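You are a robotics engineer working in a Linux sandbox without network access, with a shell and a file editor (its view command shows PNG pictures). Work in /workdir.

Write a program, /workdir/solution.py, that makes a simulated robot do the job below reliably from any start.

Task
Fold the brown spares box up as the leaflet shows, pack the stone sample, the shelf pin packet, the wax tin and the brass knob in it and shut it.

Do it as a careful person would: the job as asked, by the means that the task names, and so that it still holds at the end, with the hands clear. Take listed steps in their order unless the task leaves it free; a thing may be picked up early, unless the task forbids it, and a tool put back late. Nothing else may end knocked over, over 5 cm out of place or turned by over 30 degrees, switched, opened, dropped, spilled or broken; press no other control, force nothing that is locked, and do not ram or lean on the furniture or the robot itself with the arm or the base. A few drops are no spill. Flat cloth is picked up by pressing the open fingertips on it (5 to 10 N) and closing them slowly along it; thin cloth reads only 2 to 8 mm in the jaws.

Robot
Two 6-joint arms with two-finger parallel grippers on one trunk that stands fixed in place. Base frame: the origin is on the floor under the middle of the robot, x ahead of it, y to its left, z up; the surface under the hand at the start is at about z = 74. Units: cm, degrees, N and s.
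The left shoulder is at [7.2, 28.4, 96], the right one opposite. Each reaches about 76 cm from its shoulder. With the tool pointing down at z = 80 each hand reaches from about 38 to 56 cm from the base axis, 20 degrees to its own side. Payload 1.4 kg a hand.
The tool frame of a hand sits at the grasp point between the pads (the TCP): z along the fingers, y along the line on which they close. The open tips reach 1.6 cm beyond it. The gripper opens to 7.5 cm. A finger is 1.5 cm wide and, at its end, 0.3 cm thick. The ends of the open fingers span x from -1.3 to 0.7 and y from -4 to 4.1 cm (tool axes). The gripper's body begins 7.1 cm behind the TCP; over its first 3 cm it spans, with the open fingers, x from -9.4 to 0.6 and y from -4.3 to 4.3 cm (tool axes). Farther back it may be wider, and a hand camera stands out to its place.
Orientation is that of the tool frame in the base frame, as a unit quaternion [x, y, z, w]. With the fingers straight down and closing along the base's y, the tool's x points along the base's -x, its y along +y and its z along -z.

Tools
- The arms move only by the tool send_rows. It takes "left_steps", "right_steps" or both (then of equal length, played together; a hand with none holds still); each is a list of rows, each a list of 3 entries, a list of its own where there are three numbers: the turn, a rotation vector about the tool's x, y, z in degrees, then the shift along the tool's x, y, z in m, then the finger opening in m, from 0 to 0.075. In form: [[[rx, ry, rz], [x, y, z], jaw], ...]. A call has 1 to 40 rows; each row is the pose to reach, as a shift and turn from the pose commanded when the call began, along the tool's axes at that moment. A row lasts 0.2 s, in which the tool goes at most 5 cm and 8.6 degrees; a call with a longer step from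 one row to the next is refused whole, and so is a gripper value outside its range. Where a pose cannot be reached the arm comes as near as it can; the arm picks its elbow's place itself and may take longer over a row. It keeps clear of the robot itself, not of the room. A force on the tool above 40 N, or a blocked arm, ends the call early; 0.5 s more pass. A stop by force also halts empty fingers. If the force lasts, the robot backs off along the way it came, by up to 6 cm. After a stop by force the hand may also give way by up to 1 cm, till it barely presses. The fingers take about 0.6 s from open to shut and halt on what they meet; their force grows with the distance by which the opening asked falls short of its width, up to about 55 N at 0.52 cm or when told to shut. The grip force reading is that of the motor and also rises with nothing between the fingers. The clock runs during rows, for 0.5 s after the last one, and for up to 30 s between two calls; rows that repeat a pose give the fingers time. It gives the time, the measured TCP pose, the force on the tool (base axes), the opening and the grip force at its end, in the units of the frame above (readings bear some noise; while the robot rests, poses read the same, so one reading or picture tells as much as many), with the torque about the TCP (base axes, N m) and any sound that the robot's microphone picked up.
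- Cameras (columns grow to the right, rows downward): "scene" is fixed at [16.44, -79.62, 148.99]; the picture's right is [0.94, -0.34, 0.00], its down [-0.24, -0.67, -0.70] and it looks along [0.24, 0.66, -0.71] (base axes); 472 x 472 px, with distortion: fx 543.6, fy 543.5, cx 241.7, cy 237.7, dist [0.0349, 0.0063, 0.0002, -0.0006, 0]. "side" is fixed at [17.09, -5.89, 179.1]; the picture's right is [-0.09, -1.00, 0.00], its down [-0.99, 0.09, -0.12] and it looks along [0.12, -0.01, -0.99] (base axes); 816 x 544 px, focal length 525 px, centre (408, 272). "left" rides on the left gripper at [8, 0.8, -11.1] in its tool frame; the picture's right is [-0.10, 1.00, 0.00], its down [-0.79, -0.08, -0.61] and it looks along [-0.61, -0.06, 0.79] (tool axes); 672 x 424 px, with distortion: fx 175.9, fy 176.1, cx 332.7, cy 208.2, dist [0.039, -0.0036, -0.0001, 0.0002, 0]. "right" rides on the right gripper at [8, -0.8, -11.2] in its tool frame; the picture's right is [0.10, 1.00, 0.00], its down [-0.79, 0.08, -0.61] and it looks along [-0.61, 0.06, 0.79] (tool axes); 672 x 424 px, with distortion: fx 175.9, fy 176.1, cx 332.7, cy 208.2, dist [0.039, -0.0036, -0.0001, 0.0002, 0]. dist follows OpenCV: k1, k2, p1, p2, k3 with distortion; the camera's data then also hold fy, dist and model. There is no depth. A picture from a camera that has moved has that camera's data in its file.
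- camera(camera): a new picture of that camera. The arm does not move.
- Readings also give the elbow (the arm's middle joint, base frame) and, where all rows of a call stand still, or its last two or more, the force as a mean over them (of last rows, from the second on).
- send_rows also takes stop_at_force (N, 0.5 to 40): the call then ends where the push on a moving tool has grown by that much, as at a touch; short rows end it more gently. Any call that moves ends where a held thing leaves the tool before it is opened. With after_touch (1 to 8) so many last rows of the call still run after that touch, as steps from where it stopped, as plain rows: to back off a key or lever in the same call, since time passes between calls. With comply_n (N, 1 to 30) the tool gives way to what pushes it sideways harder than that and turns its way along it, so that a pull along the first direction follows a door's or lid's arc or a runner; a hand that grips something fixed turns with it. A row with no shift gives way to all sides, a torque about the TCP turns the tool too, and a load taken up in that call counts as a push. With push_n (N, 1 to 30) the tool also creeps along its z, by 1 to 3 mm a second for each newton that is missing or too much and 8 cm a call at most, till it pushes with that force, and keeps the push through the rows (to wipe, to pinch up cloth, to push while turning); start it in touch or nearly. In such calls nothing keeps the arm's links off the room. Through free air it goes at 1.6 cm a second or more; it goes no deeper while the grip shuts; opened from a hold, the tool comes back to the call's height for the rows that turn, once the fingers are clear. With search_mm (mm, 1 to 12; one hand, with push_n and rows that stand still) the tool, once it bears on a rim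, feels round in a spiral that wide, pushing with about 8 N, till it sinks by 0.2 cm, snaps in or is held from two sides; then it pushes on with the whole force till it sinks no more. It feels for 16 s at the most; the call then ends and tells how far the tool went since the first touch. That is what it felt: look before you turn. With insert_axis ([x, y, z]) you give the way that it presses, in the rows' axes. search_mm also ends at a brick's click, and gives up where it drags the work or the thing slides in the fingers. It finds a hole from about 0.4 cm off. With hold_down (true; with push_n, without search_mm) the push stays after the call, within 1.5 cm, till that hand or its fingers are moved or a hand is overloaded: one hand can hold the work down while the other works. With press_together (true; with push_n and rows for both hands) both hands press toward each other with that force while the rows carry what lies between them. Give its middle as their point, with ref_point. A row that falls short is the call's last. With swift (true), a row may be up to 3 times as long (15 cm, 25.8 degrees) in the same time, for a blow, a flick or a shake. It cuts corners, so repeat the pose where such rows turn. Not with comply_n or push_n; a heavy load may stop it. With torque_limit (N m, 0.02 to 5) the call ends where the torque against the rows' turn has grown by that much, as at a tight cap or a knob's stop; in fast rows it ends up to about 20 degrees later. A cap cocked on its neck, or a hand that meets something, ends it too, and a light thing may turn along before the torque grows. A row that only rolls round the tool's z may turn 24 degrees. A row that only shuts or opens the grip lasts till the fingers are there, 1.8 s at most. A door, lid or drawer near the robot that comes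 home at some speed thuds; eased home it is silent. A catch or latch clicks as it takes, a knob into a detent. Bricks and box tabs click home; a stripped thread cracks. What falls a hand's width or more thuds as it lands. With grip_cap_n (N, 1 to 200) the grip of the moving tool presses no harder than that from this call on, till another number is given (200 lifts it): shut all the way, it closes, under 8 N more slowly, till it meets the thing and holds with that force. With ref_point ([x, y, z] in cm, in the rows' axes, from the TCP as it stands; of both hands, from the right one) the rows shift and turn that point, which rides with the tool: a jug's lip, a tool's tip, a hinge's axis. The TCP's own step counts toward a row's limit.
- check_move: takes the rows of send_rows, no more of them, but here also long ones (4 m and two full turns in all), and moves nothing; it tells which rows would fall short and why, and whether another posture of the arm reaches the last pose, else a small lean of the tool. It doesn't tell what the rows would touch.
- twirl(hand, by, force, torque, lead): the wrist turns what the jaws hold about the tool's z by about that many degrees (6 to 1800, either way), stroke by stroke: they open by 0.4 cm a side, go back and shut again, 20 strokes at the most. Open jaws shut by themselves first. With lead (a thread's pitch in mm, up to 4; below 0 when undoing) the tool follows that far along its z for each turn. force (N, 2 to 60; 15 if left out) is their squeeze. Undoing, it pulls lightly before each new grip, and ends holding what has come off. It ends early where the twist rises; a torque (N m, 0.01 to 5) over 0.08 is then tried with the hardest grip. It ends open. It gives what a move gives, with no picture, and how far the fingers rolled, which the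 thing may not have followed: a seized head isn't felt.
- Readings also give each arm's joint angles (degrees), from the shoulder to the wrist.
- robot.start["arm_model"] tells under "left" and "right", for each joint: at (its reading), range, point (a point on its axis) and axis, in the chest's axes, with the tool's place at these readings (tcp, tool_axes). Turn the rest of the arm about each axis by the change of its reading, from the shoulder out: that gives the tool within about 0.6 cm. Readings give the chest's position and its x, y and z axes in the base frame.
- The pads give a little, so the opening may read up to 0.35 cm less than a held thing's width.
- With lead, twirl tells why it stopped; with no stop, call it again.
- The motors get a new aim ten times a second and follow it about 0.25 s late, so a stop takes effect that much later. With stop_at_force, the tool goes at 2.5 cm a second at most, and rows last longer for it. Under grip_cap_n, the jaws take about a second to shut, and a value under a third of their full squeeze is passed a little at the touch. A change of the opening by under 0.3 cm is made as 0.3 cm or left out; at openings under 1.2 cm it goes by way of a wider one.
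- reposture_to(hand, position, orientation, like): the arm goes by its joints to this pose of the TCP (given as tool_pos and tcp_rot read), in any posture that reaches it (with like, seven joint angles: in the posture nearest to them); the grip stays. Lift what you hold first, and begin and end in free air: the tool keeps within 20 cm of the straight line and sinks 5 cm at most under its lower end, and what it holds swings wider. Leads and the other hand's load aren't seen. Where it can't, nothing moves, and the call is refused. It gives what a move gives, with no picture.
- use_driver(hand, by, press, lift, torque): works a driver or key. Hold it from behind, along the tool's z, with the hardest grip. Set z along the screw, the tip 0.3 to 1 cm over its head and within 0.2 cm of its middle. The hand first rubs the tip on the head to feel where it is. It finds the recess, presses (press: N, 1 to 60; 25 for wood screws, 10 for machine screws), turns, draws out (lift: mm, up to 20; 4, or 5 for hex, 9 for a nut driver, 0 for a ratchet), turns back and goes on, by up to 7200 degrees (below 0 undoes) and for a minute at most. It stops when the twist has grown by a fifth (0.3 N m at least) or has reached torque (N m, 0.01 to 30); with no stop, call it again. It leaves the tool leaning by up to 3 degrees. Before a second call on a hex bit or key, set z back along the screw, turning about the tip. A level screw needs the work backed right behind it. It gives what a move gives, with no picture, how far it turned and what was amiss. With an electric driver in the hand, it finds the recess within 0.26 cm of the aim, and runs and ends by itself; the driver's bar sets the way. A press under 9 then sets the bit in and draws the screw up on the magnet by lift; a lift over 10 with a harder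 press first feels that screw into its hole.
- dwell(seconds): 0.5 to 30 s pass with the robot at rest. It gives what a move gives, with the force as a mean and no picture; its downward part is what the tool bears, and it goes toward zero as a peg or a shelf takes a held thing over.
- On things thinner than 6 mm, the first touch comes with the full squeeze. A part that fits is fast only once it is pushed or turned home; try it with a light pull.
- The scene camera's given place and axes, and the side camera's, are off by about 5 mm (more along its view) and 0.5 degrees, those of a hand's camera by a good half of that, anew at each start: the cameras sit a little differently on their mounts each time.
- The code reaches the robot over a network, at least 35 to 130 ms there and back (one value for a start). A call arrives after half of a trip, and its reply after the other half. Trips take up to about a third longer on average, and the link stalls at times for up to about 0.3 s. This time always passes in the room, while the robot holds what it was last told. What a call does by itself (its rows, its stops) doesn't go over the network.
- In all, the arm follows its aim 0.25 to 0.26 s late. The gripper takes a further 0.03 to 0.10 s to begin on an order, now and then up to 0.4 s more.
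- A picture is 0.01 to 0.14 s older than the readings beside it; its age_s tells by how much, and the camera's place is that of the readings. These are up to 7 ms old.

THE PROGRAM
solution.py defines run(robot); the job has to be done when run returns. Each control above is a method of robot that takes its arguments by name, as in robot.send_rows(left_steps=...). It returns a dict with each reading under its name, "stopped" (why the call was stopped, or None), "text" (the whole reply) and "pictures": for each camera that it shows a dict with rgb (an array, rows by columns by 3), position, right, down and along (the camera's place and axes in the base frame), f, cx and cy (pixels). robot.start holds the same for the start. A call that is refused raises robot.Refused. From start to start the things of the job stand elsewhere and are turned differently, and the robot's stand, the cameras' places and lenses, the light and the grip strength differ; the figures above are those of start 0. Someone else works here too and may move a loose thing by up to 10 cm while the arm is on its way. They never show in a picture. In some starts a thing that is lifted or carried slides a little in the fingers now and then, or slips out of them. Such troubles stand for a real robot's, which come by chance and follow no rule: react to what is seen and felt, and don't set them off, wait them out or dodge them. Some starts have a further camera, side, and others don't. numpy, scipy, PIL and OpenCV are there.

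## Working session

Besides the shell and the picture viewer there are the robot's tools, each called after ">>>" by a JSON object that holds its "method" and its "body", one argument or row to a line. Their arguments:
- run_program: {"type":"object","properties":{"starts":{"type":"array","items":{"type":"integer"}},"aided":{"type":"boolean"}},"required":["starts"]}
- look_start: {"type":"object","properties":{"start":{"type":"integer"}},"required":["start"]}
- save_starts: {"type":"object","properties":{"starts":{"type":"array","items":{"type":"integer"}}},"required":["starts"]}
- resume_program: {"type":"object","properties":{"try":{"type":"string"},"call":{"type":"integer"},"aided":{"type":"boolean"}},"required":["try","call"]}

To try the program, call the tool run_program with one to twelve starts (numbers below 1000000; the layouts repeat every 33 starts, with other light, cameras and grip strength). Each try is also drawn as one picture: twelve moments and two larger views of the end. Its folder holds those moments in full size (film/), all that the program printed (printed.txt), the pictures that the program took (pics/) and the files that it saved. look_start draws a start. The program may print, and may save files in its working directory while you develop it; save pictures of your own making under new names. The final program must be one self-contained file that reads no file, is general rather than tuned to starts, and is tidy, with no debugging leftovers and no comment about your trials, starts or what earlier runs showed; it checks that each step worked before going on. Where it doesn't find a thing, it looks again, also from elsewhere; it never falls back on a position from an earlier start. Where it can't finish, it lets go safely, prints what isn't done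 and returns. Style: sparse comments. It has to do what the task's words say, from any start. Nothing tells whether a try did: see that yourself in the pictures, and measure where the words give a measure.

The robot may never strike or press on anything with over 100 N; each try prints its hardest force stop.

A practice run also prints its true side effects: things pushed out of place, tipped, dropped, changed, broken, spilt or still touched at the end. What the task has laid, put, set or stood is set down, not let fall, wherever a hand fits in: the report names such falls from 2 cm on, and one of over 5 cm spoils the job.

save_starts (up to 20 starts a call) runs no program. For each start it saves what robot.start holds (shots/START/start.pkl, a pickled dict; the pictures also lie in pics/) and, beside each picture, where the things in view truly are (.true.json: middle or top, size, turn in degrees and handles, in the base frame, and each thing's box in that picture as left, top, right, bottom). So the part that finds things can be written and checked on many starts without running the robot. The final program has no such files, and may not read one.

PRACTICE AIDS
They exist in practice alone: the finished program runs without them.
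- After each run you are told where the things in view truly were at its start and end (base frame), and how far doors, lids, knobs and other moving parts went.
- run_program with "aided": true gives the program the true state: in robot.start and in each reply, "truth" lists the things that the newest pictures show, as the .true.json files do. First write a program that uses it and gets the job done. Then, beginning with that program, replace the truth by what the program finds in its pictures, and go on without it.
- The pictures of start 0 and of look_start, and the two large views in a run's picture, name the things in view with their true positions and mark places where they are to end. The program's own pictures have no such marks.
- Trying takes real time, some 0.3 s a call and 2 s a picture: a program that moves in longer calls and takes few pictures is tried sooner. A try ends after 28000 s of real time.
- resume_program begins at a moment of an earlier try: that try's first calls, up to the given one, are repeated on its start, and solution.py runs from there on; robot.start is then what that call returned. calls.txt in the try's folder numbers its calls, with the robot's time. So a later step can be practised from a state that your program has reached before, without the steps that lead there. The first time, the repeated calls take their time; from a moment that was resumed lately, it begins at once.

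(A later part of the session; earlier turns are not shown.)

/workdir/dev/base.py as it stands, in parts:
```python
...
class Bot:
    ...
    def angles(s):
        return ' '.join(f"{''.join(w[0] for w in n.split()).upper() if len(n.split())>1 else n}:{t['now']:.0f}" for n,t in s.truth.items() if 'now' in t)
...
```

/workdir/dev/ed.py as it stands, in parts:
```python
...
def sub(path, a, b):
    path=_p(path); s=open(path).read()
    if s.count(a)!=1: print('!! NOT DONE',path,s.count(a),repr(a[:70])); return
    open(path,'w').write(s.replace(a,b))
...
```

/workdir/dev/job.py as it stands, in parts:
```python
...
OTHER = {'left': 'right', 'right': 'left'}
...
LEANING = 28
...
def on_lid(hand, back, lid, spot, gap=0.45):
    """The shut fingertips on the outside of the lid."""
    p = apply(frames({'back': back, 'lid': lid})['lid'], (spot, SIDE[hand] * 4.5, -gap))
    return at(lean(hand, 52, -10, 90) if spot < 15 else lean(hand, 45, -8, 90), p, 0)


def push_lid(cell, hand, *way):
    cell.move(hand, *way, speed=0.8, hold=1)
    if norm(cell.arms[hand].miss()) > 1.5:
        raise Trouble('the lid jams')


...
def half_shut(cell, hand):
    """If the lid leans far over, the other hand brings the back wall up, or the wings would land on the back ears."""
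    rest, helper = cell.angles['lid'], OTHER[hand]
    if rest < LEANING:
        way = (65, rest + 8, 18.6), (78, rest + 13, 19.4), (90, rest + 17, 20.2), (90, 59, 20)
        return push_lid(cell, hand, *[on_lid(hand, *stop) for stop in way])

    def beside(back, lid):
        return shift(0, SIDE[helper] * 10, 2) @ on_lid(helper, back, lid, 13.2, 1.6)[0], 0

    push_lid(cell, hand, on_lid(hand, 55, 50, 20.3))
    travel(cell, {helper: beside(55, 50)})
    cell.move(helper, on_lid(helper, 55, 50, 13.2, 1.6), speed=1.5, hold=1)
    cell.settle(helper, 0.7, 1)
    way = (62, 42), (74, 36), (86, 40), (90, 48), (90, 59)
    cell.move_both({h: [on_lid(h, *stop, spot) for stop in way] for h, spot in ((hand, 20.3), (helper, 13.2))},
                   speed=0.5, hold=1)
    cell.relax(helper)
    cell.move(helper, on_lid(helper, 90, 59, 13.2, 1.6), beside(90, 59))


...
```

```bash
cd /workdir; cat dev/harness.py; cat src/z_run.py
```

```text
# dev harness: logs against the truth, saves shots and states, resumes
import sys,pickle,glob,time,traceback,inspect,numpy as np,os
sys.path.insert(0,'/workdir/dev')
import job
from tools import *
from scipy.spatial import cKDTree
LABELS='survey clear lay close sideR sideL room earsL earsR tip crease roll back up wingL wingR flap stone pin wax brass shut'.split()
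LOG=None; PROXY=[]
def log(*a):
    print(*a,file=LOG,flush=True)
class Proxy:
    def __init__(s,r): s.r=r; s.n=0; s.truth={}; s.shown={}; s.t=0; s.start=r.start; s.Refused=r.Refused; s.take(r.start,False); s.pic=None
    def take(s,r,say=True):
        for t in r.get('truth') or []: s.truth[t['name'].replace('brown spares box ','')]=t
        s.t=r.get('t',s.t)
        if say:
            for l in r.get('text','').split('\n'):
                if 'out of reach' in l or l and not l.startswith(('left','right','chest','t:','taken','stopped: N','picture','stops so far','hardest press')): log('   >>',l[:230])
        if r.get('pictures'): s.pic=r['pictures']
        return r
    def __getattr__(s,k):
        f=getattr(s.r,k)
        def g(*a,**kw): s.n+=1; return s.take(f(*a,**kw))
        return g
def where():
    for f in inspect.stack(0)[2:]:
        if f.filename.endswith(('job.py','exp.py')) and f.function not in ('move','carry','settle','reaches','move_both','go','views','shoot','<listcomp>','<dictcomp>','<lambda>','locate','tour','look','measure','travel','press','take_card','let_go','shut_on_card'): return f'{f.function}:{f.lineno}'
    return '?'
def true_str(c,every=False):
    T=c.robot.truth
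    if 'brown spares box' not in T: return ''
    t=T['brown spares box']; A=true_angles(T); old=c.robot.shown
    ch=[n for n in A if (abs(A[n])>2 if every else abs(A[n]-old.get(n,0))>=2)]
    c.robot.shown={**old,**{n:A[n] for n in ch}}
    return f"| {t['centre'][0]},{t['centre'][1]},{wrap(t['yaw']+90):.0f}"+(f" t{t['tilt']}" if t['tilt'] else '')+' '+fmt(A,ch)
def v1(v): return ','.join(f'{x:.1f}' for x in v)
def pts(P,jaw):
    import arm as old
    return apply(P,old.grip_pts(round(jaw*2)/2)[0])
def patch():
    C=job.Cell; mb=C.move_both; sh=C.shoot; pl=C.plan; wt=C.wait
    def plan(c,ways,*a):
        rows=pl(c,ways,*a); gap=99; low=99
        if a[1]==10: return rows
        for r in rows[::2]+rows[-1:]:
            P={h:(r[h][0],r[h][2]) if h in r else (c.arms[h].aim,c.arms[h].jaw) for h in HANDS}
            W={h:pts(*P[h]) for h in HANDS}; gap=min(gap,cKDTree(W['left']).query(W['right'])[0].min()); low=min(low,*[W[h][:,2].min()-74 for h in r])
        if gap<2.5: log('   NEAR',where(),round(gap,1))
        if low<-1.3: log('   TABLE',where(),round(low,1))
        return rows
    def move_both(c,ways,*a,**k):
        try: mb(c,ways,*a,**k)
        finally:
            R=c.box[:3,:3].T
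            if not any(f.function=='tour' for f in inspect.stack(0)[:3]):
                log(f'{c.robot.n} {where()}',*[f"{h[0].upper()} {v1(c.tip(h))} e{v1(-R@c.arms[h].miss())} w{c.arms[h].width:.2f} F{(R@c.arms[h].force).round().astype(int)}" for h in ways],true_str(c))
    def wait(c,s): wt(c,s); log(f'{c.robot.n} wait {s}',true_str(c))
    def shoot(c,cam):
        s=sh(c,cam); R=c.robot; s.view.n=R.n
        pickle.dump(dict(p=R.pic[cam],cam=cam,shot=s._replace(view=None),camera=s.view.camera,white=s.view.white,arms=c.arms,box=c.box,angles=c.angles,truth=dict(R.truth),where=where()),open(f'p{R.n:03d}.pkl','wb'))
        return s
    C.plan=plan; C.move_both=move_both; C.shoot=shoot; C.wait=wait
    job.print=lambda *a:log('TROUBLE',*a)
    lo=job.locate
    def locate(c,*a,**k):
        r=lo(c,*a,**k); compare(c,where(),list(a[1]),r); return r
    job.locate=locate
    ft=job.find_thing
    def find_thing(v,n,*a):
        r=ft(v,n,*a); t=PROXY[0].truth.get(n) if PROXY else None
        log('   THING',n.split()[-1],None if r is None else f'{v1(r[:2,3])},{yaw_of(r):.0f}',*([] if t is None or r is None else ['err',v1(r[:2,3]-t['centre'][:2]),0 if THINGS[n].round else round(wrap(yaw_of(r)-t['yaw']-90,180))]))
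        return r
    job.find_thing=find_thing
def compare(c,tag,names=(),sup=None):
    T=c.robot.truth; s=f'{c.robot.n} SEEN {tag} {v1(c.box[:2,3])},{yaw_of(c.box):.1f}'
    A={}
    if 'brown spares box' in T:
        D=inv(true_box(T))@c.box; A=true_angles(T); s+=f' err {v1(D[:2,3])},{yaw_of(D):.1f}'
    if isinstance(sup,dict): g=sum(sup.values()); s+=f' sup {g[0]:.0f}/{g[1]:.0f}'
    log(s,*[f"{short(n)}:{c.angles[n]:.0f}[{A.get(n,np.nan):.0f}]"+(f"({sup[n][0]:.0f}/{sup[n][1]:.0f})" if isinstance(sup,dict) else '') for n in names])
def save(c,name):
    pickle.dump(dict({k:v for k,v in c.__dict__.items() if k not in('robot','shots')},_n=c.robot.n,_truth=c.robot.truth),open(name+'.st','wb'))
    log(f'STATE {name} call {c.robot.n} t {c.robot.t:.0f}',true_str(c,True))
def load(R,run,name):
    if isinstance(run,int): run=f'{run:03d}'
    k=os.path.basename(os.getcwd()).split('_')[1]
    fs=glob.glob(f'/workdir/runs/{run}_{k}/{name}.st') or glob.glob(f'/workdir/runs/{run}*/{name}.st')
    d=pickle.load(open(fs[0],'rb')); c=job.Cell.__new__(job.Cell); R.n=d.pop('_n'); R.truth={**d.pop('_truth'),**R.truth}; c.dead_ends=[]; c.__dict__.update(d); c.robot=R
    return c
def run(robot,first=None,last=None,resume=None,exp=None):
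    global LOG
    LOG=open('log.txt','w'); patch(); R=Proxy(robot); PROXY.append(R); t0=time.time()
    c=load(R,*resume) if resume else job.Cell(R)
    names=LABELS
    i0=names.index(first) if first else (names.index(resume[1])+1 if resume and resume[1] in names else 0); i1=names.index(last)+1 if last else len(names)
    try:
        for n,s in list(zip(names,job.STEPS))[i0:i1] if last or not exp else []:
            job.carry_out(c,s); compare(c,n); save(c,n)
        if exp: exp(c); save(c,'exp')
    except Exception as e:
        log(' <- '.join(f'{f.name}:{f.lineno}' for f in traceback.extract_tb(e.__traceback__)[:0:-1]),repr(e)); print('FAILED',repr(e)[:60]); save(c,'fail')
        try: c.views()
        except Exception: pass
    log(f'END t {R.t:.0f} real {time.time()-t0:.0f} calls {R.n}')


# ---------------------------------------------------------------- the job

Step = namedtuple('Step', 'title tries action arguments')
STEPS = [Step(title, tries, action, arguments) for title, tries, action, *arguments in (
    ('find the flat box', 2, survey),
    ('clear the table round it', 8, clear_table),
    ('lay it out', 2, lay_out),
    ('measure it', 2, close_look),
    ('fold the right side up', 1, put_side_up, 'right'),
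    ('fold the left side up', 1, put_side_up, 'left'),
    ('fold the back ears in', 1, put_back_ears_in),
    ('fold the left ears in', 1, put_ears_in, 'left'),
    ('fold the right ears in', 1, put_ears_in, 'right'),
    ('crease the front wall', 1, start_front),
    ('crease the inner wall', 1, start_inner),
    ('put the front wall up and latch the inner wall', 1, put_front_up),
    ('crease the back wall', 1, start_back),
    ('put the back wall up', 3, put_lid_up),
    ('fold the left wing', 1, put_wing_in, 'left'),
    ('fold the right wing', 1, put_wing_in, 'right'),
    ('fold the flap', 1, put_flap_in),
    *[(f'pack the {name}', 7, pack, name) for name in THINGS],
    ('shut the lid', 1, shut))]


def release(cell, hand):
    """Opens the fingers, after lowering a thing that they hold till it rests."""
    arm = cell.arms[hand]
    arm.resync()
    if arm.jaw == 0 and arm.width > 1:
        with suppress(Trouble):
            cell.move(hand, (raised(arm.aim, TABLE + 1 - arm.aim[2, 3]), 0), frame=WORLD, speed=0.5, stop_at_force=8)
    cell.move(hand, (arm.aim, min(arm.width + 2.5, OPEN)), frame=WORLD, jaw_speed=0.7, hold=1, grip_cap_n=200)


def retreat(cell, hand):
    P, g = cell.arms[hand].aim, SIDE[hand]
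    rest = pose(lean(hand, 10, 0, 45), (33, g * 27, TABLE + 18))
    ways = [[(Q, None) for Q in (out, shift(0, g * aside, max(0, TABLE + top - out[2, 3])) @ out, rest)]
            for top, aside in ((14, 3), (9, 6), (0, 0)) for out in [drawn_back(P, d) for d in (8, 5, 2, 0)]]
    way = next((way for way in ways if cell.reaches({hand: way})), None)
    if way:
        cell.move(hand, *way, frame=WORLD, speed=2)
    cell.jump(hand, rest)


def withdraw(cell):
    """Lets go and brings both hands clear of the box."""
    cell.relax(*HANDS)
    for action in release, retreat:
        for hand in sorted(HANDS, key=lambda h: -cell.arms[h].aim[2, 3]):
            with suppress(Trouble):
                action(cell, hand)


def carry_out(cell, step):
    for tries_left in reversed(range(step.tries)):
        try:
            return step.action(cell, *step.arguments)
        except Trouble as trouble:
            print(f'{step.title}: {trouble}')
            withdraw(cell)
            if not tries_left:
                raise


def run(robot):
    cell = Cell(robot)
    for k, step in enumerate(STEPS):
        try:
            carry_out(cell, step)
        except Trouble:
            print('Not done: ' + '; '.join(step.title for step in STEPS[k:]) + '.')
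            return
    withdraw(cell)
    print('The box is folded, packed and shut.')
```

```bash
cd /workdir; cmp solution.py dev/job_076.py && echo same; for s in 68 69 71 76; do echo == $s; awk '/STATE brass/{f=1} f' runs/077_start$s/log.txt | grep -v "stops so far\|hardest press" | cut -c1-200 | head -48; done
```

```text
same
== 68
STATE brass call 411 t 792 | 39.5,0.0,0 RS:89 RFE:90 LS:89 RBE:86 LBE:86 front:90 top:90 LFE:90 inner:90 back:37 LW:96 lid:19 RW:96 flap:67
418 SEEN look_at_lid:1814 38.7,-0.2,-0.7 err -0.8,-0.2,-0.7 sup 501/584 back:36[37](28/35) lid:20[19](24/25) flap:65[67](50/53) LW:98[96](49/52) RW:96[96](35/37)
419 shut_lid:1994 L 21.1,16.2,12.4 e0.1,0.2,-0.0 w0.00 F[-6 -1  0] R -8.1,-18.2,11.9 e-0.1,-0.2,-0.1 w0.00 F[-2  1 -1] | 39.5,0.0,0 
420 shut_lid:1995 L 20.8,5.4,12.5 e-0.1,-0.1,0.1 w0.00 F[-6  1  0] | 39.5,0.0,0 
421 push_lid:1914 L 0.7,4.5,9.8 e0.1,-0.0,-0.0 w0.00 F[ 5 -1  0] | 39.5,0.0,0 LBE:90 back:90 lid:58
424 SEEN bring_lid_down:1971 38.6,-0.2,-0.7 err -0.9,-0.2,-0.7 sup 102/121 lid:59[58](12/12)
425 push_lid:1914 L 0.7,4.4,9.7 e0.1,-0.1,0.1 w0.00 F[1 0 2] | 39.5,0.0,0 
426 tuck_flap:1928 L 0.6,4.4,9.6 e0.0,-0.1,-0.0 w0.00 F[ 4 -1  0] | 39.5,0.0,0 
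427 tuck_flap:1930 R -10.0,2.1,7.8 e-0.5,0.1,0.0 w0.00 F[-2 -2  1] | 39.5,0.0,0 
428 tuck_flap:1933 R -8.0,1.8,7.5 e0.2,-0.2,-0.2 w0.00 F[-1  1  2] | 39.5,0.0,0 
429 tuck_flap:1933 R -6.6,2.0,7.0 e0.1,0.0,-0.0 w0.00 F[-3 -2  1] | 39.5,0.0,0 flap:83
430 tuck_flap:1933 R -5.5,2.0,6.5 e-0.2,-0.0,-0.1 w0.00 F[-4  0  0] | 39.5,0.0,0 flap:99
431 tuck_flap:1934 R -5.3,2.0,6.5 e-0.1,-0.0,-0.1 w0.00 F[-3 -2  0] | 39.5,0.0,0 
432 tuck_flap:1935 L -0.0,4.2,7.7 e0.4,-0.3,0.1 w0.00 F[0 1 3] R -5.7,1.9,6.2 e-0.2,-0.1,-0.3 w0.00 F[0 0 0] | 39.5,0.0,0 lid:77 flap:102
433 tuck_flap:1937 L -0.2,4.4,7.6 e0.2,-0.1,0.0 w0.00 F[ 4 -2  0] | 39.5,0.0,0 lid:80
434 tuck_flap:1939 R -7.2,-14.0,12.5 e0.8,0.0,0.5 w0.00 F[ 0  2 -2] | 39.5,0.0,0 back:87 flap:95
435 push_lid:1914 L -0.8,4.6,6.7 e-0.2,0.1,0.0 w0.00 F[0 1 3] | 39.5,0.0,0 lid:85
436 push_lid:1914 L -1.0,4.6,5.3 e-0.3,0.1,0.1 w0.00 F[0 0 4] | 39.5,0.0,0 back:89 lid:93 flap:87
437 wait 5 | 39.5,0.0,0 
438 bring_lid_down:1979 L -0.5,4.5,15.4 e0.2,0.0,0.0 w0.00 F[ 0 -1 -2] | 39.5,0.0,0 
439 wait 3 | 39.5,0.0,0 
449 SEEN fold_till:1610 38.6,-0.2,-0.6 err -0.9,-0.2,-0.6 sup 326/383 back:89[89](0/0) lid:91[94](86/95) flap:77[87](33/34)
449 SEEN shut 38.6,-0.2,-0.6 err -0.9,-0.2,-0.6
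STATE shut call 449 t 851 | 39.5,0.0,0 RS:90 RFE:90 LS:90 RBE:90 LBE:90 front:90 top:90 LFE:90 inner:90 back:89 LW:96 lid:94 RW:96 flap:87
END t 851 real 1498 calls 449
== 69
STATE brass call 412 t 820 | 40.1,-0.7,-1 RS:89 RFE:90 RBE:86 LFE:90 front:90 top:90 back:37 LS:89 inner:90 RW:97 LBE:86 LW:96 lid:20 flap:66
419 SEEN look_at_lid:1814 38.7,-0.3,-0.8 err -1.4,0.4,0.2 sup 538/623 back:35[37](30/37) lid:22[20](36/36) flap:65[66](44/46) LW:98[96](43/44) RW:98[97](51/56)
420 shut_lid:1994 L 21.4,16.3,12.6 e0.5,0.3,0.1 w0.00 F[-3  0  1] R -8.0,-18.1,11.9 e0.0,-0.1,-0.1 w0.00 F[-2  2 -1] | 40.1,-0.7,-1 
421 shut_lid:1995 L 21.0,5.4,12.6 e0.2,-0.1,0.1 w0.00 F[-1  1  1] | 40.1,-0.7,-1 
422 push_lid:1914 L 0.7,4.4,9.8 e0.2,-0.1,-0.0 w0.00 F[ 4 -1  0] | 35.3,-2.4,13 RBE:88 back:64 LBE:88 lid:54
425 SEEN bring_lid_down:1971 33.9,-2.4,13.2 err -1.4,0.3,0.2 sup 74/110 lid:27[54](1/3)
426 shut_lid:1999 L 14.5,4.6,10.0 e0.1,0.1,0.0 w0.00 F[-5  3  1] | 33.3,-2.8,23 RBE:84 back:29 LBE:86 lid:40
TROUBLE the box slides away under the push
427 release:2042 R -4.3,-14.2,10.1 e0.2,0.0,0.1 w7.45 F[ 0 -1  1] | 33.3,-2.8,23 
428 release:2042 L 14.6,4.5,9.9 e0.1,-0.1,-0.0 w2.50 F[-5  2  0] | 33.3,-2.8,23 back:34
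429 retreat:2052 L 5.8,28.7,18.0 e-0.1,-0.1,-0.0 w2.50 F[ 1 -1  0] | 33.3,-2.8,23 
431 retreat:2052 R -6.3,-23.8,18.1 e0.2,-0.0,0.1 w7.45 F[-3 -1 -1] | 33.3,-2.8,23 lid:36
435 SEEN fold_till:1609 31.9,-2.4,23.2 err -1.1,0.9,0.2 sup 181/214 back:32[34](6/8) lid:38[36](5/5) flap:67[66](0/0)
445 SEEN fold_till:1610 31.9,-2.5,23.3 err -1.2,0.9,0.3 sup 727/821 back:32[34](56/63) lid:38[36](47/48) flap:64[66](49/50)
446 take_front:1770 R -6.7,-10.6,9.4 e-0.1,-0.0,0.0 w4.95 F[-3  1  1] | 33.3,-2.8,23 
447 take_front:1770 R -6.7,-6.0,2.7 e-0.0,0.0,-0.1 w0.60 F[-1 -1  1] | 33.3,-2.8,23 
448 slide_to:1398 R -6.9,-6.1,2.7 e-0.2,-0.1,-0.1 w0.60 F[-4 -1  3] | 39.3,-0.4,1 
449 slide_to:1399 R -6.8,-6.0,2.8 e-0.1,0.0,-0.0 w0.60 F[-4 -2  0] | 39.5,-0.3,0 
450 square_up:1903 R -6.5,-6.0,2.8 e0.1,0.0,0.0 w2.98 F[-3 -2  1] | 39.5,-0.3,0 
451 square_up:1903 R -6.2,-10.4,9.5 e0.5,0.1,0.1 w2.98 F[ 0  1 -1] | 39.5,-0.3,0 
458 SEEN look_at_lid:1814 38.1,0.0,0.8 err -1.4,0.3,0.8 sup 571/656 back:32[34](45/53) lid:37[35](35/35) flap:64[66](62/65) LW:98[96](41/41) RW:98[97](52/55)
459 shut_lid:1994 L 18.9,16.1,13.6 e0.4,0.1,0.0 w0.00 F[-4  0  0] R -7.9,-18.2,12.0 e0.1,-0.2,-0.0 w0.00 F[-2  1 -1] | 39.5,-0.3,0 
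460 shut_lid:1995 L 18.5,5.4,13.7 e0.0,-0.1,0.2 w0.00 F[-4  2  2] | 39.5,-0.3,0 
461 push_lid:1914 L 8.3,4.6,12.0 e-0.1,0.1,-0.3 w0.00 F[ 4 -2 -1] | 39.5,-0.3,0 RBE:87 back:54 lid:53
462 half_shut:1955 R 12.2,-14.5,7.7 e0.8,0.0,-0.1 w0.00 F[-3  0  1] | 39.5,-0.3,0 
463 half_shut:1956 R 11.4,-4.5,5.8 e0.1,-0.0,-0.0 w0.00 F[-6 -1  1] | 39.5,-0.3,0 
464 half_shut:1957 R 11.3,-4.6,5.5 e-0.1,-0.1,-0.3 w0.00 F[ 4  0 -1] | 39.5,-0.3,0 
465 half_shut:1959 L 0.3,4.5,9.9 e0.0,0.0,-0.1 w0.00 F[ 4  0 -1] R 6.5,-4.5,6.3 e0.1,0.0,-0.0 w0.00 F[ 4 -1 -1] | 39.5,-0.3,0 RBE:90 back:90 LBE:90 lid:59
466 half_shut:1962 R 7.1,-14.5,9.3 e0.2,-0.0,0.0 w0.00 F[-3  1  0] | 39.5,-0.3,0 
469 SEEN bring_lid_down:1971 38.0,-0.1,1.1 err -1.5,0.2,1.1 sup 65/79 lid:60[59](4/4)
470 push_lid:1914 L 0.4,4.5,9.7 e0.1,-0.0,-0.0 w0.00 F[ 4 -1 -1] | 39.5,-0.3,0 
471 tuck_flap:1928 L 0.4,4.5,9.8 e0.0,-0.0,0.0 w0.00 F[ 4 -1  0] | 39.5,-0.3,0 
472 tuck_flap:1930 R -9.7,2.1,7.9 e-0.2,0.1,0.0 w0.00 F[-1 -1  0] | 39.5,-0.3,0 
473 tuck_flap:1933 R -8.3,1.7,7.6 e-0.0,-0.3,-0.3 w0.00 F[0 0 3] | 39.5,-0.3,0 
474 tuck_flap:1933 R -6.8,2.1,7.1 e-0.1,0.1,0.1 w0.00 F[-4 -2  1] | 39.5,-0.3,0 lid:65 flap:77
475 tuck_flap:1933 R -5.5,2.0,6.4 e-0.3,0.0,-0.2 w0.00 F[-3 -1  1] | 39.5,-0.3,0 flap:97
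476 tuck_flap:1934 R -5.5,2.0,6.4 e-0.2,0.0,-0.2 w0.00 F[-3  1 -2] | 39.5,-0.3,0 
477 tuck_flap:1935 L -0.1,4.2,7.8 e0.5,-0.3,0.2 w0.00 F[1 0 2] R -5.8,1.8,6.1 e-0.3,-0.2,-0.4 w0.00 F[-1  0  0] | 39.5,-0.4,1 lid:78 flap:104
478 tuck_flap:1937 L -0.5,4.4,7.6 e0.2,-0.1,-0.0 w0.00 F[ 3 -1  0] | 39.5,-0.4,1 lid:80
479 tuck_flap:1939 R -7.2,-14.0,12.3 e0.8,-0.0,0.3 w0.00 F[ 1  2 -2] | 39.5,-0.4,1 back:87 flap:94
480 push_lid:1914 L -1.2,4.7,6.6 e-0.3,0.2,-0.1 w0.00 F[0 0 2] | 39.5,-0.4,1 lid:85
481 push_lid:1914 L -1.3,4.5,5.2 e-0.3,0.0,0.1 w0.00 F[-1  1  6] | 39.5,-0.4,1 back:90 lid:93 flap:87
482 wait 5 | 39.5,-0.4,1 
483 bring_lid_down:1979 L -0.7,4.2,15.3 e0.3,-0.3,-0.1 w0.00 F[ 1  0 -2] | 39.5,-0.4,1 
484 wait 3 | 39.5,-0.4,1 
494 SEEN fold_till:1610 38.0,0.0,1.1 err -1.5,0.4,0.1 sup 342/405 back:89[90](4/4) lid:91[93](91/98) flap:77[87](36/37)
494 SEEN shut 38.0,0.0,1.1 err -1.5,0.4,0.1
STATE shut call 494 t 961 | 39.5,-0.4,1 RS:89 RFE:90 RBE:90 LFE:90 front:90 top:90 back:90 LS:89 inner:89 RW:97 LBE:90 LW:96 lid:93 flap:87
== 71
STATE brass call 519 t 1008 | 39.1,0.0,0 LFE:90 LS:89 RFE:90 RS:89 front:90 top:89 LBE:86 inner:90 RBE:86 back:40 LW:96 lid:22 flap:66 RW:96
526 SEEN look_at_lid:1814 39.0,-0.3,-0.4 err -0.1,-0.3,-0.4 sup 494/599 back:38[40](31/38) lid:25[22](27/28) flap:64[66](48/50) LW:98[96](50/54) RW:97[96](31/36)
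527 shut_lid:1994 L 20.0,16.1,13.7 e0.5,0.1,0.3 w0.00 F[-5 -1 -1] R -7.9,-18.2,11.9 e0.1,-0.2,-0.1 w0.00 F[-3  1  0] | 39.1,0.0,0 
528 shut_lid:1995 L 19.4,5.4,13.6 e-0.1,-0.1,0.2 w0.00 F[-6  2  0] | 39.1,0.0,0 
529 push_lid:1914 L 0.5,4.5,9.7 e0.0,-0.0,-0.1 w0.00 F[ 4 -1 -1] | 39.0,0.0,0 LBE:90 back:90 lid:61
532 SEEN bring_lid_down:1971 38.9,-0.4,-0.6 err -0.1,-0.4,-0.6 sup 103/122 lid:61[61](11/11)
533 push_lid:1914 L 0.5,4.4,9.7 e0.0,-0.1,0.1 w0.00 F[-2  2  2] | 39.0,0.0,0 
534 tuck_flap:1928 L 0.6,4.5,9.6 e0.1,-0.0,-0.0 w0.00 F[ 1 -1  2] | 39.0,0.0,0 
535 tuck_flap:1930 R -9.7,2.2,7.9 e-0.1,0.2,-0.0 w0.00 F[-1 -2  1] | 39.0,0.0,0 
536 tuck_flap:1933 R -8.2,1.8,7.7 e-0.0,-0.2,-0.2 w0.00 F[-1  0  3] | 39.0,0.0,0 
537 tuck_flap:1933 R -6.7,2.0,7.0 e0.0,-0.0,-0.0 w0.00 F[-3 -1  2] | 39.0,0.0,0 lid:63 flap:83
538 tuck_flap:1933 R -5.6,2.0,6.5 e-0.4,-0.0,-0.1 w0.00 F[-4 -1  0] | 39.0,0.0,0 flap:97
539 tuck_flap:1934 R -5.4,1.9,6.4 e-0.2,-0.1,-0.2 w0.00 F[-4 -1  0] | 39.0,0.0,0 flap:100
540 tuck_flap:1935 L 0.3,4.2,7.9 e0.7,-0.3,0.3 w0.00 F[0 1 4] R -5.8,1.8,6.2 e-0.3,-0.2,-0.3 w0.00 F[0 0 2] | 39.0,-0.1,0 lid:77 flap:108
541 tuck_flap:1937 L -0.2,4.4,7.6 e0.2,-0.1,-0.0 w0.00 F[ 5 -2  1] | 39.1,0.0,0 flap:111
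542 tuck_flap:1939 R -7.1,-14.1,12.3 e0.9,-0.1,0.3 w0.00 F[-2  0 -1] | 39.1,0.0,0 flap:96
543 push_lid:1914 L -1.0,4.7,6.5 e-0.3,0.2,-0.1 w0.00 F[1 0 3] | 39.1,0.0,0 lid:84
544 push_lid:1914 L -1.2,4.5,5.4 e-0.4,-0.0,0.2 w0.00 F[0 0 6] | 39.1,0.0,0 lid:92 flap:88
545 wait 5 | 39.1,0.0,0 
546 bring_lid_down:1979 L -0.4,4.4,15.5 e0.3,-0.1,0.1 w0.00 F[ 1  2 -2] | 39.1,0.0,0 
547 wait 3 | 39.1,0.0,0 
557 SEEN fold_till:1610 38.9,-0.4,-0.2 err -0.2,-0.4,-0.2 sup 334/393 back:90[90](0/0) lid:90[93](83/92) flap:77[88](35/37)
557 SEEN shut 38.9,-0.4,-0.2 err -0.2,-0.4,-0.2
STATE shut call 557 t 1066 | 39.1,0.0,0 LFE:90 LS:89 RFE:90 RS:89 front:90 top:89 LBE:90 inner:90 RBE:90 back:90 LW:96 lid:93 flap:88 RW:96
END t 1066 real 1712 calls 557
== 76
STATE brass call 395 t 784 | 39.4,-0.4,-1 LFE:90 LS:89 RFE:90 RS:89 front:90 top:90 inner:90 LBE:86 RBE:86 back:37 RW:97 LW:96 lid:16 flap:66
402 SEEN look_at_lid:1814 38.9,-0.2,-0.8 err -0.5,0.2,0.2 sup 505/583 back:37[37](26/35) lid:17[16](30/30) flap:64[66](42/46) LW:98[96](49/52) RW:97[97](42/44)
403 shut_lid:1994 L 22.0,16.2,12.4 e0.6,0.2,0.2 w0.00 F[-5  0  0] R -8.0,-18.2,11.8 e0.0,-0.2,-0.2 w0.00 F[-2  1 -1] | 39.4,-0.4,-1 
404 shut_lid:1995 L 21.4,5.4,12.4 e0.0,-0.1,0.3 w0.00 F[-5  2  1] | 39.4,-0.4,-1 
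405 push_lid:1914 L 0.6,4.5,9.8 e0.1,-0.0,-0.0 w0.00 F[ 4  0 -1] | 39.4,-0.4,-1 LBE:90 back:90 lid:57
408 SEEN bring_lid_down:1971 38.8,-0.3,-0.8 err -0.6,0.1,0.2 sup 88/103 lid:58[57](8/8)
409 push_lid:1914 L 0.8,4.5,9.6 e0.1,-0.0,0.0 w0.00 F[3 0 1] | 39.4,-0.4,-1 
410 tuck_flap:1928 L 0.8,4.5,9.6 e0.1,-0.0,0.1 w0.00 F[ 3  0 -1] | 39.4,-0.4,-1 
411 tuck_flap:1930 R -9.7,2.1,8.0 e-0.2,0.1,0.2 w0.00 F[ 0 -2  2] | 39.4,-0.4,-1 
412 tuck_flap:1933 R -8.2,1.8,7.5 e0.0,-0.2,-0.3 w0.00 F[0 0 2] | 39.4,-0.4,-1 
413 tuck_flap:1933 R -6.8,2.1,6.9 e-0.1,0.1,-0.1 w0.00 F[-3 -1  3] | 39.4,-0.4,-1 flap:83
414 tuck_flap:1933 R -5.5,1.9,6.4 e-0.2,-0.1,-0.2 w0.00 F[-4 -2  0] | 39.4,-0.4,-1 flap:102
415 tuck_flap:1934 R -5.3,2.0,6.5 e-0.1,-0.0,-0.1 w0.00 F[-2  1 -1] | 39.4,-0.4,-1 
416 tuck_flap:1935 L 0.4,4.1,7.8 e0.7,-0.4,0.3 w0.00 F[0 1 3] R -5.8,1.7,6.0 e-0.3,-0.3,-0.5 w0.00 F[-1  0  0] | 39.4,-0.4,-1 lid:70 flap:110
417 tuck_flap:1937 L -0.2,4.4,7.5 e0.1,-0.1,-0.1 w0.00 F[ 5 -2  2] | 39.4,-0.4,-1 lid:76
418 tuck_flap:1939 R -7.6,-14.1,12.1 e0.4,-0.1,0.1 w0.00 F[-1  1 -3] | 39.4,-0.4,-1 flap:98
419 push_lid:1914 L -0.9,4.6,6.6 e-0.4,0.1,-0.1 w0.00 F[0 1 3] | 39.4,-0.4,-1 lid:82 flap:96
420 push_lid:1914 L -1.2,4.7,5.1 e-0.6,0.2,-0.1 w0.00 F[0 2 4] | 39.4,-0.4,-1 lid:92 flap:88
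421 wait 5 | 39.4,-0.4,-1 
422 bring_lid_down:1979 L -0.3,4.4,15.4 e0.3,-0.1,-0.0 w0.00 F[ 1 -1 -2] | 39.4,-0.4,-1 
423 wait 3 | 39.4,-0.4,-1 
433 SEEN fold_till:1610 38.9,-0.3,-0.7 err -0.5,0.1,0.3 sup 315/387 back:90[90](0/0) lid:89[93](88/99) flap:78[88](34/36)
433 SEEN shut 38.9,-0.3,-0.7 err -0.5,0.1,0.3
STATE shut call 433 t 844 | 39.4,-0.4,-1 LFE:90 LS:89 RFE:90 RS:89 front:90 top:90 inner:90 LBE:90 RBE:90 back:90 RW:97 LW:96 lid:93 flap:88
END t 844 real 1455 calls 433
```

```bash
cd /workdir; cat runs/076_start69/printed.txt | head -20; ls runs/076_start69; wc -l runs/076_start69/calls.txt; sed -n '395,640p' runs/076_start69/calls.txt | cut -c1-110 | awk 'NR%1==0' | head -120; ls runs/076_start69/pics | tail -60 | tr '\n' ' '
```

```text
the box slides away under the push
the box slides away under the push
the box slides away under the push
The box is folded, packed and shut.
calls.txt
film.png
printed.txt
solution.py
564 runs/076_start69/calls.txt
395 780.0 s send_rows
396 781.4 s send_rows
397 781.5 s camera
398 783.9 s send_rows
399 786.8 s send_rows
400 786.9 s camera
401 787.0 s camera
402 789.2 s send_rows
403 789.3 s camera
404 789.5 s camera
405 789.6 s camera
406 795.8 s send_rows
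407 798.0 s send_rows
408 805.1 s send_rows
409 807.1 s send_rows
410 807.3 s camera
411 807.4 s camera
412 815.5 s send_rows
413 816.5 s send_rows
414 818.3 s send_rows
415 821.8 s send_rows
416 822.6 s reposture_to
417 826.3 s send_rows
418 827.1 s reposture_to
419 827.3 s camera
420 827.4 s camera
421 827.6 s camera
422 831.9 s send_rows
423 832.0 s camera
424 832.2 s camera
425 833.9 s send_rows
426 834.0 s camera
427 834.1 s camera
428 836.2 s send_rows
429 836.4 s camera
430 836.5 s camera
431 836.7 s camera
432 844.2 s send_rows
433 848.7 s send_rows
434 851.8 s send_rows
435 852.8 s send_rows
436 854.2 s send_rows
437 855.5 s send_rows
438 857.5 s send_rows
439 857.7 s camera
440 857.8 s camera
441 859.9 s send_rows
442 860.1 s camera
443 860.2 s camera
444 860.4 s camera
445 867.0 s send_rows
446 868.9 s send_rows
447 875.8 s send_rows
448 877.8 s send_rows
449 878.0 s camera
450 878.1 s camera
451 885.9 s send_rows
452 886.9 s send_rows
453 888.6 s send_rows
454 892.5 s send_rows
455 893.3 s reposture_to
456 896.8 s send_rows
457 897.6 s reposture_to
458 897.7 s camera
459 897.9 s camera
460 898.1 s camera
461 902.4 s send_rows
462 902.5 s camera
463 902.6 s camera
464 904.3 s send_rows
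465 904.5 s camera
466 904.6 s camera
467 906.9 s send_rows
468 907.0 s camera
469 907.1 s camera
470 907.3 s camera
471 914.3 s send_rows
472 918.8 s send_rows
473 921.6 s send_rows
474 922.7 s send_rows
475 924.1 s send_rows
476 925.3 s send_rows
477 927.4 s send_rows
478 927.5 s camera
479 927.7 s camera
480 929.8 s send_rows
481 930.0 s camera
482 930.1 s camera
483 930.3 s camera
484 937.0 s send_rows
485 938.8 s send_rows
486 945.8 s send_rows
487 947.8 s send_rows
488 948.0 s camera
489 948.2 s camera
490 955.0 s send_rows
491 956.1 s send_rows
492 958.1 s send_rows
493 961.8 s send_rows
494 962.6 s reposture_to
495 966.1 s send_rows
496 966.9 s reposture_to
497 967.0 s camera
498 967.2 s camera
499 967.4 s camera
500 971.6 s send_rows
501 971.8 s camera
502 971.9 s camera
503 973.6 s send_rows
504 973.7 s camera
505 973.9 s camera
506 976.0 s send_rows
507 976.1 s camera
508 976.3 s camera
509 976.5 s camera
510 983.5 s send_rows
511 988.1 s send_rows
512 990.9 s send_rows
513 992.1 s send_rows
514 993.7 s send_rowsls: cannot access 'runs/076_start69/pics': No such file or directory
```

```bash
cd /workdir; sed -n '515,564p' runs/076_start69/calls.txt | awk '{printf "%s:%s:%s  ", $1,$2,substr($4,1,4)}'; echo; cat src/a_geometry.py | sed -n 1,211p
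```

```text
515:995.0:send  516:997.0:send  517:997.2:came  518:997.3:came  519:999.4:send  520:999.6:came  521:999.7:came  522:999.9:came  523:1006.5:send  524:1008.7:send  525:1012.1:send  526:1014.2:send  527:1016.5:send  528:1017.5:send  529:1023.0:send  530:1024.6:send  531:1026.7:send  532:1026.8:came  533:1027.0:came  534:1030.2:send  535:1031.2:send  536:1034.3:send  537:1035.6:send  538:1036.8:send  539:1038.0:send  540:1039.1:send  541:1041.3:send  542:1042.4:send  543:1044.4:send  544:1045.7:send  545:1046.9:send  546:1052.5:dwel  547:1054.0:send  548:1057.7:dwel  549:1060.8:send  550:1060.9:came  551:1061.1:came  552:1062.8:send  553:1063.0:came  554:1063.1:came  555:1065.2:send  556:1065.3:came  557:1065.5:came  558:1065.7:came  559:1069.8:send  560:1070.9:send  561:1074.1:send  562:1074.9:repo  563:1078.0:send  564:1078.8:repo  
"""Folds the spares box from its flat blank, packs the four things in it and shuts it.

Lengths are in cm, angles in degrees. The box frame lies under the middle of the box's floor,
with X from the front wall to the lid, Y across and Z up.
"""
import re
from collections import namedtuple
from contextlib import suppress
from functools import lru_cache
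from itertools import product

import cv2
import numpy as np
from scipy.optimize import least_squares
from scipy.spatial.transform import Rotation

cv2.setNumThreads(1)

HANDS = ('left', 'right')
SIDE = {'left': 1, 'right': -1}
OTHER = {'left': 'right', 'right': 'left'}
TABLE = 74.0


class Trouble(Exception):
    """A step did not go as it should."""


class Unreachable(Trouble):
    """A planned move is out of reach or too near the robot's body."""


# ---------------------------------------------------------------- geometry

inv, norm = np.linalg.inv, np.linalg.norm


def sin(a):
    return np.sin(np.radians(a))


def cos(a):
    return np.cos(np.radians(a))


def wrap(a, period=360):
    return (a + period / 2) % period - period / 2


def turn(v):
    """Rotation matrix of a rotation vector."""
    return cv2.Rodrigues(np.radians(np.asarray(v, float)))[0]


def turn_of(R):
    return np.degrees(Rotation.from_matrix(R).as_rotvec())


def rx(a):
    return turn((a, 0, 0))


def ry(a):
    return turn((0, a, 0))


def rz(a):
    return turn((0, 0, a))


def pose(R=None, p=(0, 0, 0)):
    P = np.eye(4)
    if R is not None:
        P[:3, :3] = R
    P[:3, 3] = p
    return P


def shift(x=0, y=0, z=0):
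    return pose(None, (x, y, z))


def about(R, p):
    return pose(R, p - R @ np.asarray(p, float))


def flat(x, y, yaw):
    return pose(rz(yaw), (x, y, TABLE))


def yaw_of(P):
    return np.degrees(np.arctan2(P[1, 0], P[0, 0]))


def apply(P, points):
    return np.asarray(points, float) @ P[:3, :3].T + P[:3, 3]


def blend(A, B, k):
    return pose(turn(k * turn_of(B[:3, :3] @ A[:3, :3].T)) @ A[:3, :3], A[:3, 3] + k * (B[:3, 3] - A[:3, 3]))


def nudged(P, d):
    return pose(turn(d[3:]) @ P[:3, :3], P[:3, 3] + d[:3])


def difference(A, B):
    return np.r_[B[:3, 3] - A[:3, 3], turn_of(B[:3, :3] @ A[:3, :3].T)]


def apart(A, B):
    return norm(difference(A, B).reshape(2, 3), axis=1)


def squared_up(M):
    u, _, vt = np.linalg.svd(np.asarray(M, float))
    return u @ vt


def sweep(a, b, step):
    return np.linspace(a, b, int(np.ceil(abs(b - a) / step)) + 1)


# ---------------------------------------------------------------- the blank

CARD = 0.16
Panel = namedtuple('Panel', 'parent outline pivot axis')


def mirrored(outline):
    return [(x, -y) for x, y in outline][::-1]


def across(*half):
    return list(half) + mirrored(half)


def blank_panels():
    panels = {
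        'floor': Panel(None, across((6.95, 10.1), (-6.95, 10.1)), (0, 0), (0, 0)),
        'front': Panel('floor', across((-6.95, 10.1), (-12.2, 10.1)), (-6.95, 0), (0, 1)),
        'top': Panel('front', across((-12.2, 9.9), (-12.66, 9.9)), (-12.2, 0), (0, 1)),
        'inner': Panel('top', across((-12.66, 9.9), (-17.76, 9.6)), (-12.66, 0), (0, 1)),
        'back': Panel('floor', across((12.2, 10.1), (6.95, 10.1)), (6.95, 0), (0, -1)),
        'lid': Panel('back', across((25.35, 9.75), (12.2, 9.75)), (12.2, 0), (0, -1)),
        'flap': Panel('lid', across((29.85, 8.1), (25.35, 9.25)), (25.35, 0), (0, -1)),
    }
    side = [(-6.75, 10.1), (6.75, 10.1), (6.75, 15.3), (-6.75, 15.3)]
    front_ear = [(-6.75, 10.4), (-6.75, 15.15), (-10.7, 15.15), (-12.6, 14.2), (-12.6, 10.4)]
    back_ear = [(6.75, 10.4), (12.45, 10.4), (12.45, 14.2), (10.55, 15.15), (6.75, 15.15)]
    wing = [(12.7, 9.75), (24.85, 9.75), (23.2, 14.2), (17.6, 14.2), (15.9, 13.35), (14.4, 12.35), (13.3, 11.25)]
    for hand, g in SIDE.items():
        own = list if g > 0 else mirrored
        panels[hand + ' side'] = Panel('floor', own(side), (0, g * 10.1), (g, 0))
        panels[hand + ' front ear'] = Panel(hand + ' side', own(front_ear), (-6.75, g * 12), (0, 1))
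        panels[hand + ' back ear'] = Panel(hand + ' side', own(back_ear), (6.75, g * 12), (0, -1))
        panels[hand + ' wing'] = Panel('lid', own(wing), (18, g * 9.75), (g, 0))
    return panels


PANELS = blank_panels()
NAMES = list(PANELS)


def frames(angles):
    """Each panel's pose in the box frame; points of the flat blank are its local coordinates."""
    out = {'floor': np.eye(4)}
    for name, p in list(PANELS.items())[1:]:
        a = angles.get(name, 0)
        out[name] = out[p.parent] @ about(turn((a * p.axis[0], a * p.axis[1], 0)), (*p.pivot, CARD / 2))
    return out


def hangs_on(name, hinge):
    return name is not None and (name == hinge or hangs_on(PANELS[name].parent, hinge))


def outline_tables():
    bounds = np.zeros((len(NAMES), 7, 3))
    samples = []
    for k, p in enumerate(PANELS.values()):
        corners = np.array(p.outline, float)
        for i, (a, b) in enumerate(zip(corners, np.roll(corners, -1, 0))):
            d = (b - a) / norm(b - a)
            out = np.array([d[1], -d[0]])
            bounds[k, i] = (*out, -out @ a)
            n = int(round(norm(b - a) / 0.8))
            samples += [(k, *(a + (b - a) * (j + 0.5) / n), *d, *out) for j in range(n)]
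    samples = np.array(samples)
    return bounds, samples[:, 0].astype(int), samples[:, 1:3], samples[:, 3:5], samples[:, 5:7]


BOUNDS, EDGE_PANEL, EDGE_POINT, EDGE_ALONG, EDGE_OUT = outline_tables()
MOVES = {hinge: np.array([hangs_on(n, hinge) for n in NAMES]) for hinge in NAMES}
CORNERS = [np.c_[p.outline, np.full(len(p.outline), CARD / 2)] for p in PANELS.values()]


def placed(box, angles):
    return box @ np.array(list(frames(angles).values()))


def card_distance(panels, points):
    """About how far each point is from the nearest card."""
    local = (np.asarray(points, float) - panels[:, None, :3, 3]) @ panels[:, :3, :3]
    beside = (BOUNDS[..., :2] @ local[..., :2].transpose(0, 2, 1) + BOUNDS[..., 2:]).max(1).clip(0)
    return np.hypot(beside, local[..., 2]).min(0)


def far_extent(box, angles):
    """The largest x that the box reaches."""
    return max(apply(P, corners)[:, 0].max() for P, corners in zip(placed(box, angles), CORNERS))
```

```bash
cd /workdir/dev; cat ed.py; cat > /tmp/e1.py <<'X'
from ed import *
sub('h_lid','''    """If the lid leans far over, the other hand brings the back wall up, or the wings would land on the back ears."""
    rest, helper = cell.angles['lid'], OTHER[hand]
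    if rest < LEANING:
        way = (65, rest + 8, 18.6), (78, rest + 13, 19.4), (90, rest + 17, 20.2), (90, 59, 20)
        return push_lid(cell, hand, *[on_lid(hand, *stop) for stop in way])
''','''    """The other hand brings the back wall up ahead of the lid, or the wings would land on the back ears."""
    helper = OTHER[hand]
''')
X
grep -n "LEANING" ../src/*.py; cat dry2.py; grep -n "def fold_till" -A32 ../src/g_walls.py
```

```text
def _p(path): return '/workdir/src/'+path+('' if path.endswith('.py') else '.py')
def sub(path, a, b):
    path=_p(path); s=open(path).read()
    if s.count(a)!=1: print('!! NOT DONE',path,s.count(a),repr(a[:70])); return
    open(path,'w').write(s.replace(a,b))
def between(path, start, end, new):
    path=_p(path); s=open(path).read()
    if start not in s or end and end not in s[s.index(start):]: print('!! NOT DONE',path,start); return
    i=s.index(start); j=s.index(end,i) if end else len(s); open(path,'w').write(s[:i]+new+s[j:])
../src/h_lid.py:6:LEANING = 28
../src/h_lid.py:254:    x, y, _, _, _, yaw = difference(LID_PLACE, cell.box) / (1 if cell.angles['lid'] < LEANING else 0.6)
../src/h_lid.py:303:    if rest < LEANING:
# dry run of the fold steps: python3 dry2.py first last cx [cy yaw]
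from fake import *
AFTER={'sideR':{'right side':87,'right front ear':-10,'right back ear':-10},'sideL':{'left side':87,'left front ear':-10,'left back ear':-10},
 'room':{'left back ear':84,'right back ear':84},'earsL':{'left front ear':85,'left back ear':84},'earsR':{'right front ear':85,'right back ear':84},'tip':{'front':24},'crease':{'top':85,'inner':4},
 'roll':{'front':90,'top':92,'inner':87,'left front ear':90,'right front ear':90,'left side':90,'right side':90},'back':{'back':30,'lid':5},
 'up':{'back':80,'lid':9},'wingL':{'left wing':90},'wingR':{'right wing':90},'flap':{'back':int(os.environ.get('BK',32)),'lid':int(os.environ.get('LD',24)),'flap':65},'shut':{'back':88,'lid':94,'flap':87}}
cur={}
def locate(c,v,s,*g):
    [c.angles.setdefault(k,0) for k in s]
    if s.get('lid')==(30,80): return {n:np.array([10.,10]) for n in NAMES}
    c.clicks=2*(cur.get('front')==90); c.angles.update({k:v for k,v in cur.items() if k in s or 'ear' not in k or 'front' in s or 'left side' not in c.angles}); return {n:np.array([10.,10]) for n in NAMES}
job.locate=locate
mb=job.Cell.move_both
def move_both(c,w,*a,**k):
    mb(c,w,*a,**k)
    for h in w:
        if c.arms[h].width<.1: c.arms[h].width=getattr(c,'held',0) or .15
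job.Cell.move_both=move_both
fs=job.free_slot
def free_slot(c,*a):
    c.last=fs(c,*a); print('slot',a,np.round(c.last,1)); return c.last
job.free_slot=free_slot
def go(first,last,cx,cy=0,yaw=0,verbose=False):
    c=dry_cell(flat(cx,cy,yaw)); c.things={n:flat(*p) for n,p in zip(THINGS,((30,27,40),(44,-31,-20),(50,30,0),(33,-40,0)))}; job.spot_near=lambda c,v,n,w,r:c.things[n] if r!=10 else c.box@pose(rz(-c.last[2]),(*c.last[:2],0)); c.limit=cx+29.85; c.place=flat(float(os.environ.get('PX',cx)),0,0); c.limit=c.place[0,3]+29.85; job.ready(c); names=LABELS
    for s in [(n,t.action,*t.arguments) for n,t in zip(names,job.STEPS)][:names.index(last)+1]:
        if names.index(s[0])<names.index(first): c.angles.update(AFTER.get(s[0],{}) if s[0]!='room' else {}); continue
        c.held=THINGS[s[2]].pinch[1]+.3 if s[1] is job.pack else 0; cur.clear(); cur.update(AFTER.get(s[0],{})); t=c.robot.t
        try: s[1](c,*s[2:]); print(s[0],round(c.robot.t-t),*sorted(set(warnings())))
        except Trouble as e:
            print(s[0],'!!',e,[f'{f.name}:{f.lineno}' for f in traceback.extract_tb(e.__traceback__) if f.filename.endswith('job.py') and f.name not in('move','move_both','plan','solve')]); warnings(); c.angles.update(cur)
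            c2=dry_cell(c.box,c.angles); c2.limit=c.limit; c2.place=c.place; c2.things=c.things; c=c2; job.ready(c)
    return c
if __name__=='__main__': go(sys.argv[1],sys.argv[2],*map(float,sys.argv[3:]))
287:def fold_till(cell, creases, action, *arguments, stops=(FROM_SIDE, FROM_FRONT), done=lambda: True):
288-    """Tries a fold, with a look after each try."""
289-    for attempt in range(5):
290-        try:
291-            action(cell, attempt, *arguments)
292-        except Trouble as trouble:
293-            print(trouble)
294-            withdraw(cell)
295-            with suppress(Trouble):
296-                measure(cell, creases, cell.views())
297-        short = look(cell, creases, stops)
298-        if not short and done():
299-            return
300-    raise Trouble(f'the {(short or list(creases))[0]} does not stay folded')
301-
302-
303-def put_side_up(cell, hand):
304-    creases = {hand + ' side': Crease(0, 110, 87, 82), hand + ' front ear': Crease(-40, 5),
305-               hand + ' back ear': Crease(-40, 5)}
306-    fold_till(cell, creases, fold_side, hand)
307-
308-
309-def put_ears_in(cell, hand, ends=('back', 'front')):
310-    creases = {f'{hand} {end} ear': Crease(-40, 110, 85, EAR_IN) for end in ends}
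311-    fold_till(cell, {**creases, 'left side': Crease(70, 100), 'right side': Crease(70, 100)}, fold_ears, hand, ends)
312-
313-
314-def put_back_ears_in(cell):
315-    """A cramped box needs both back ears in before its lid can be lifted."""
316-    for hand in HANDS if is_cramped(cell) else ():
317-        put_ears_in(cell, hand, ['back'])
318-
319-
```

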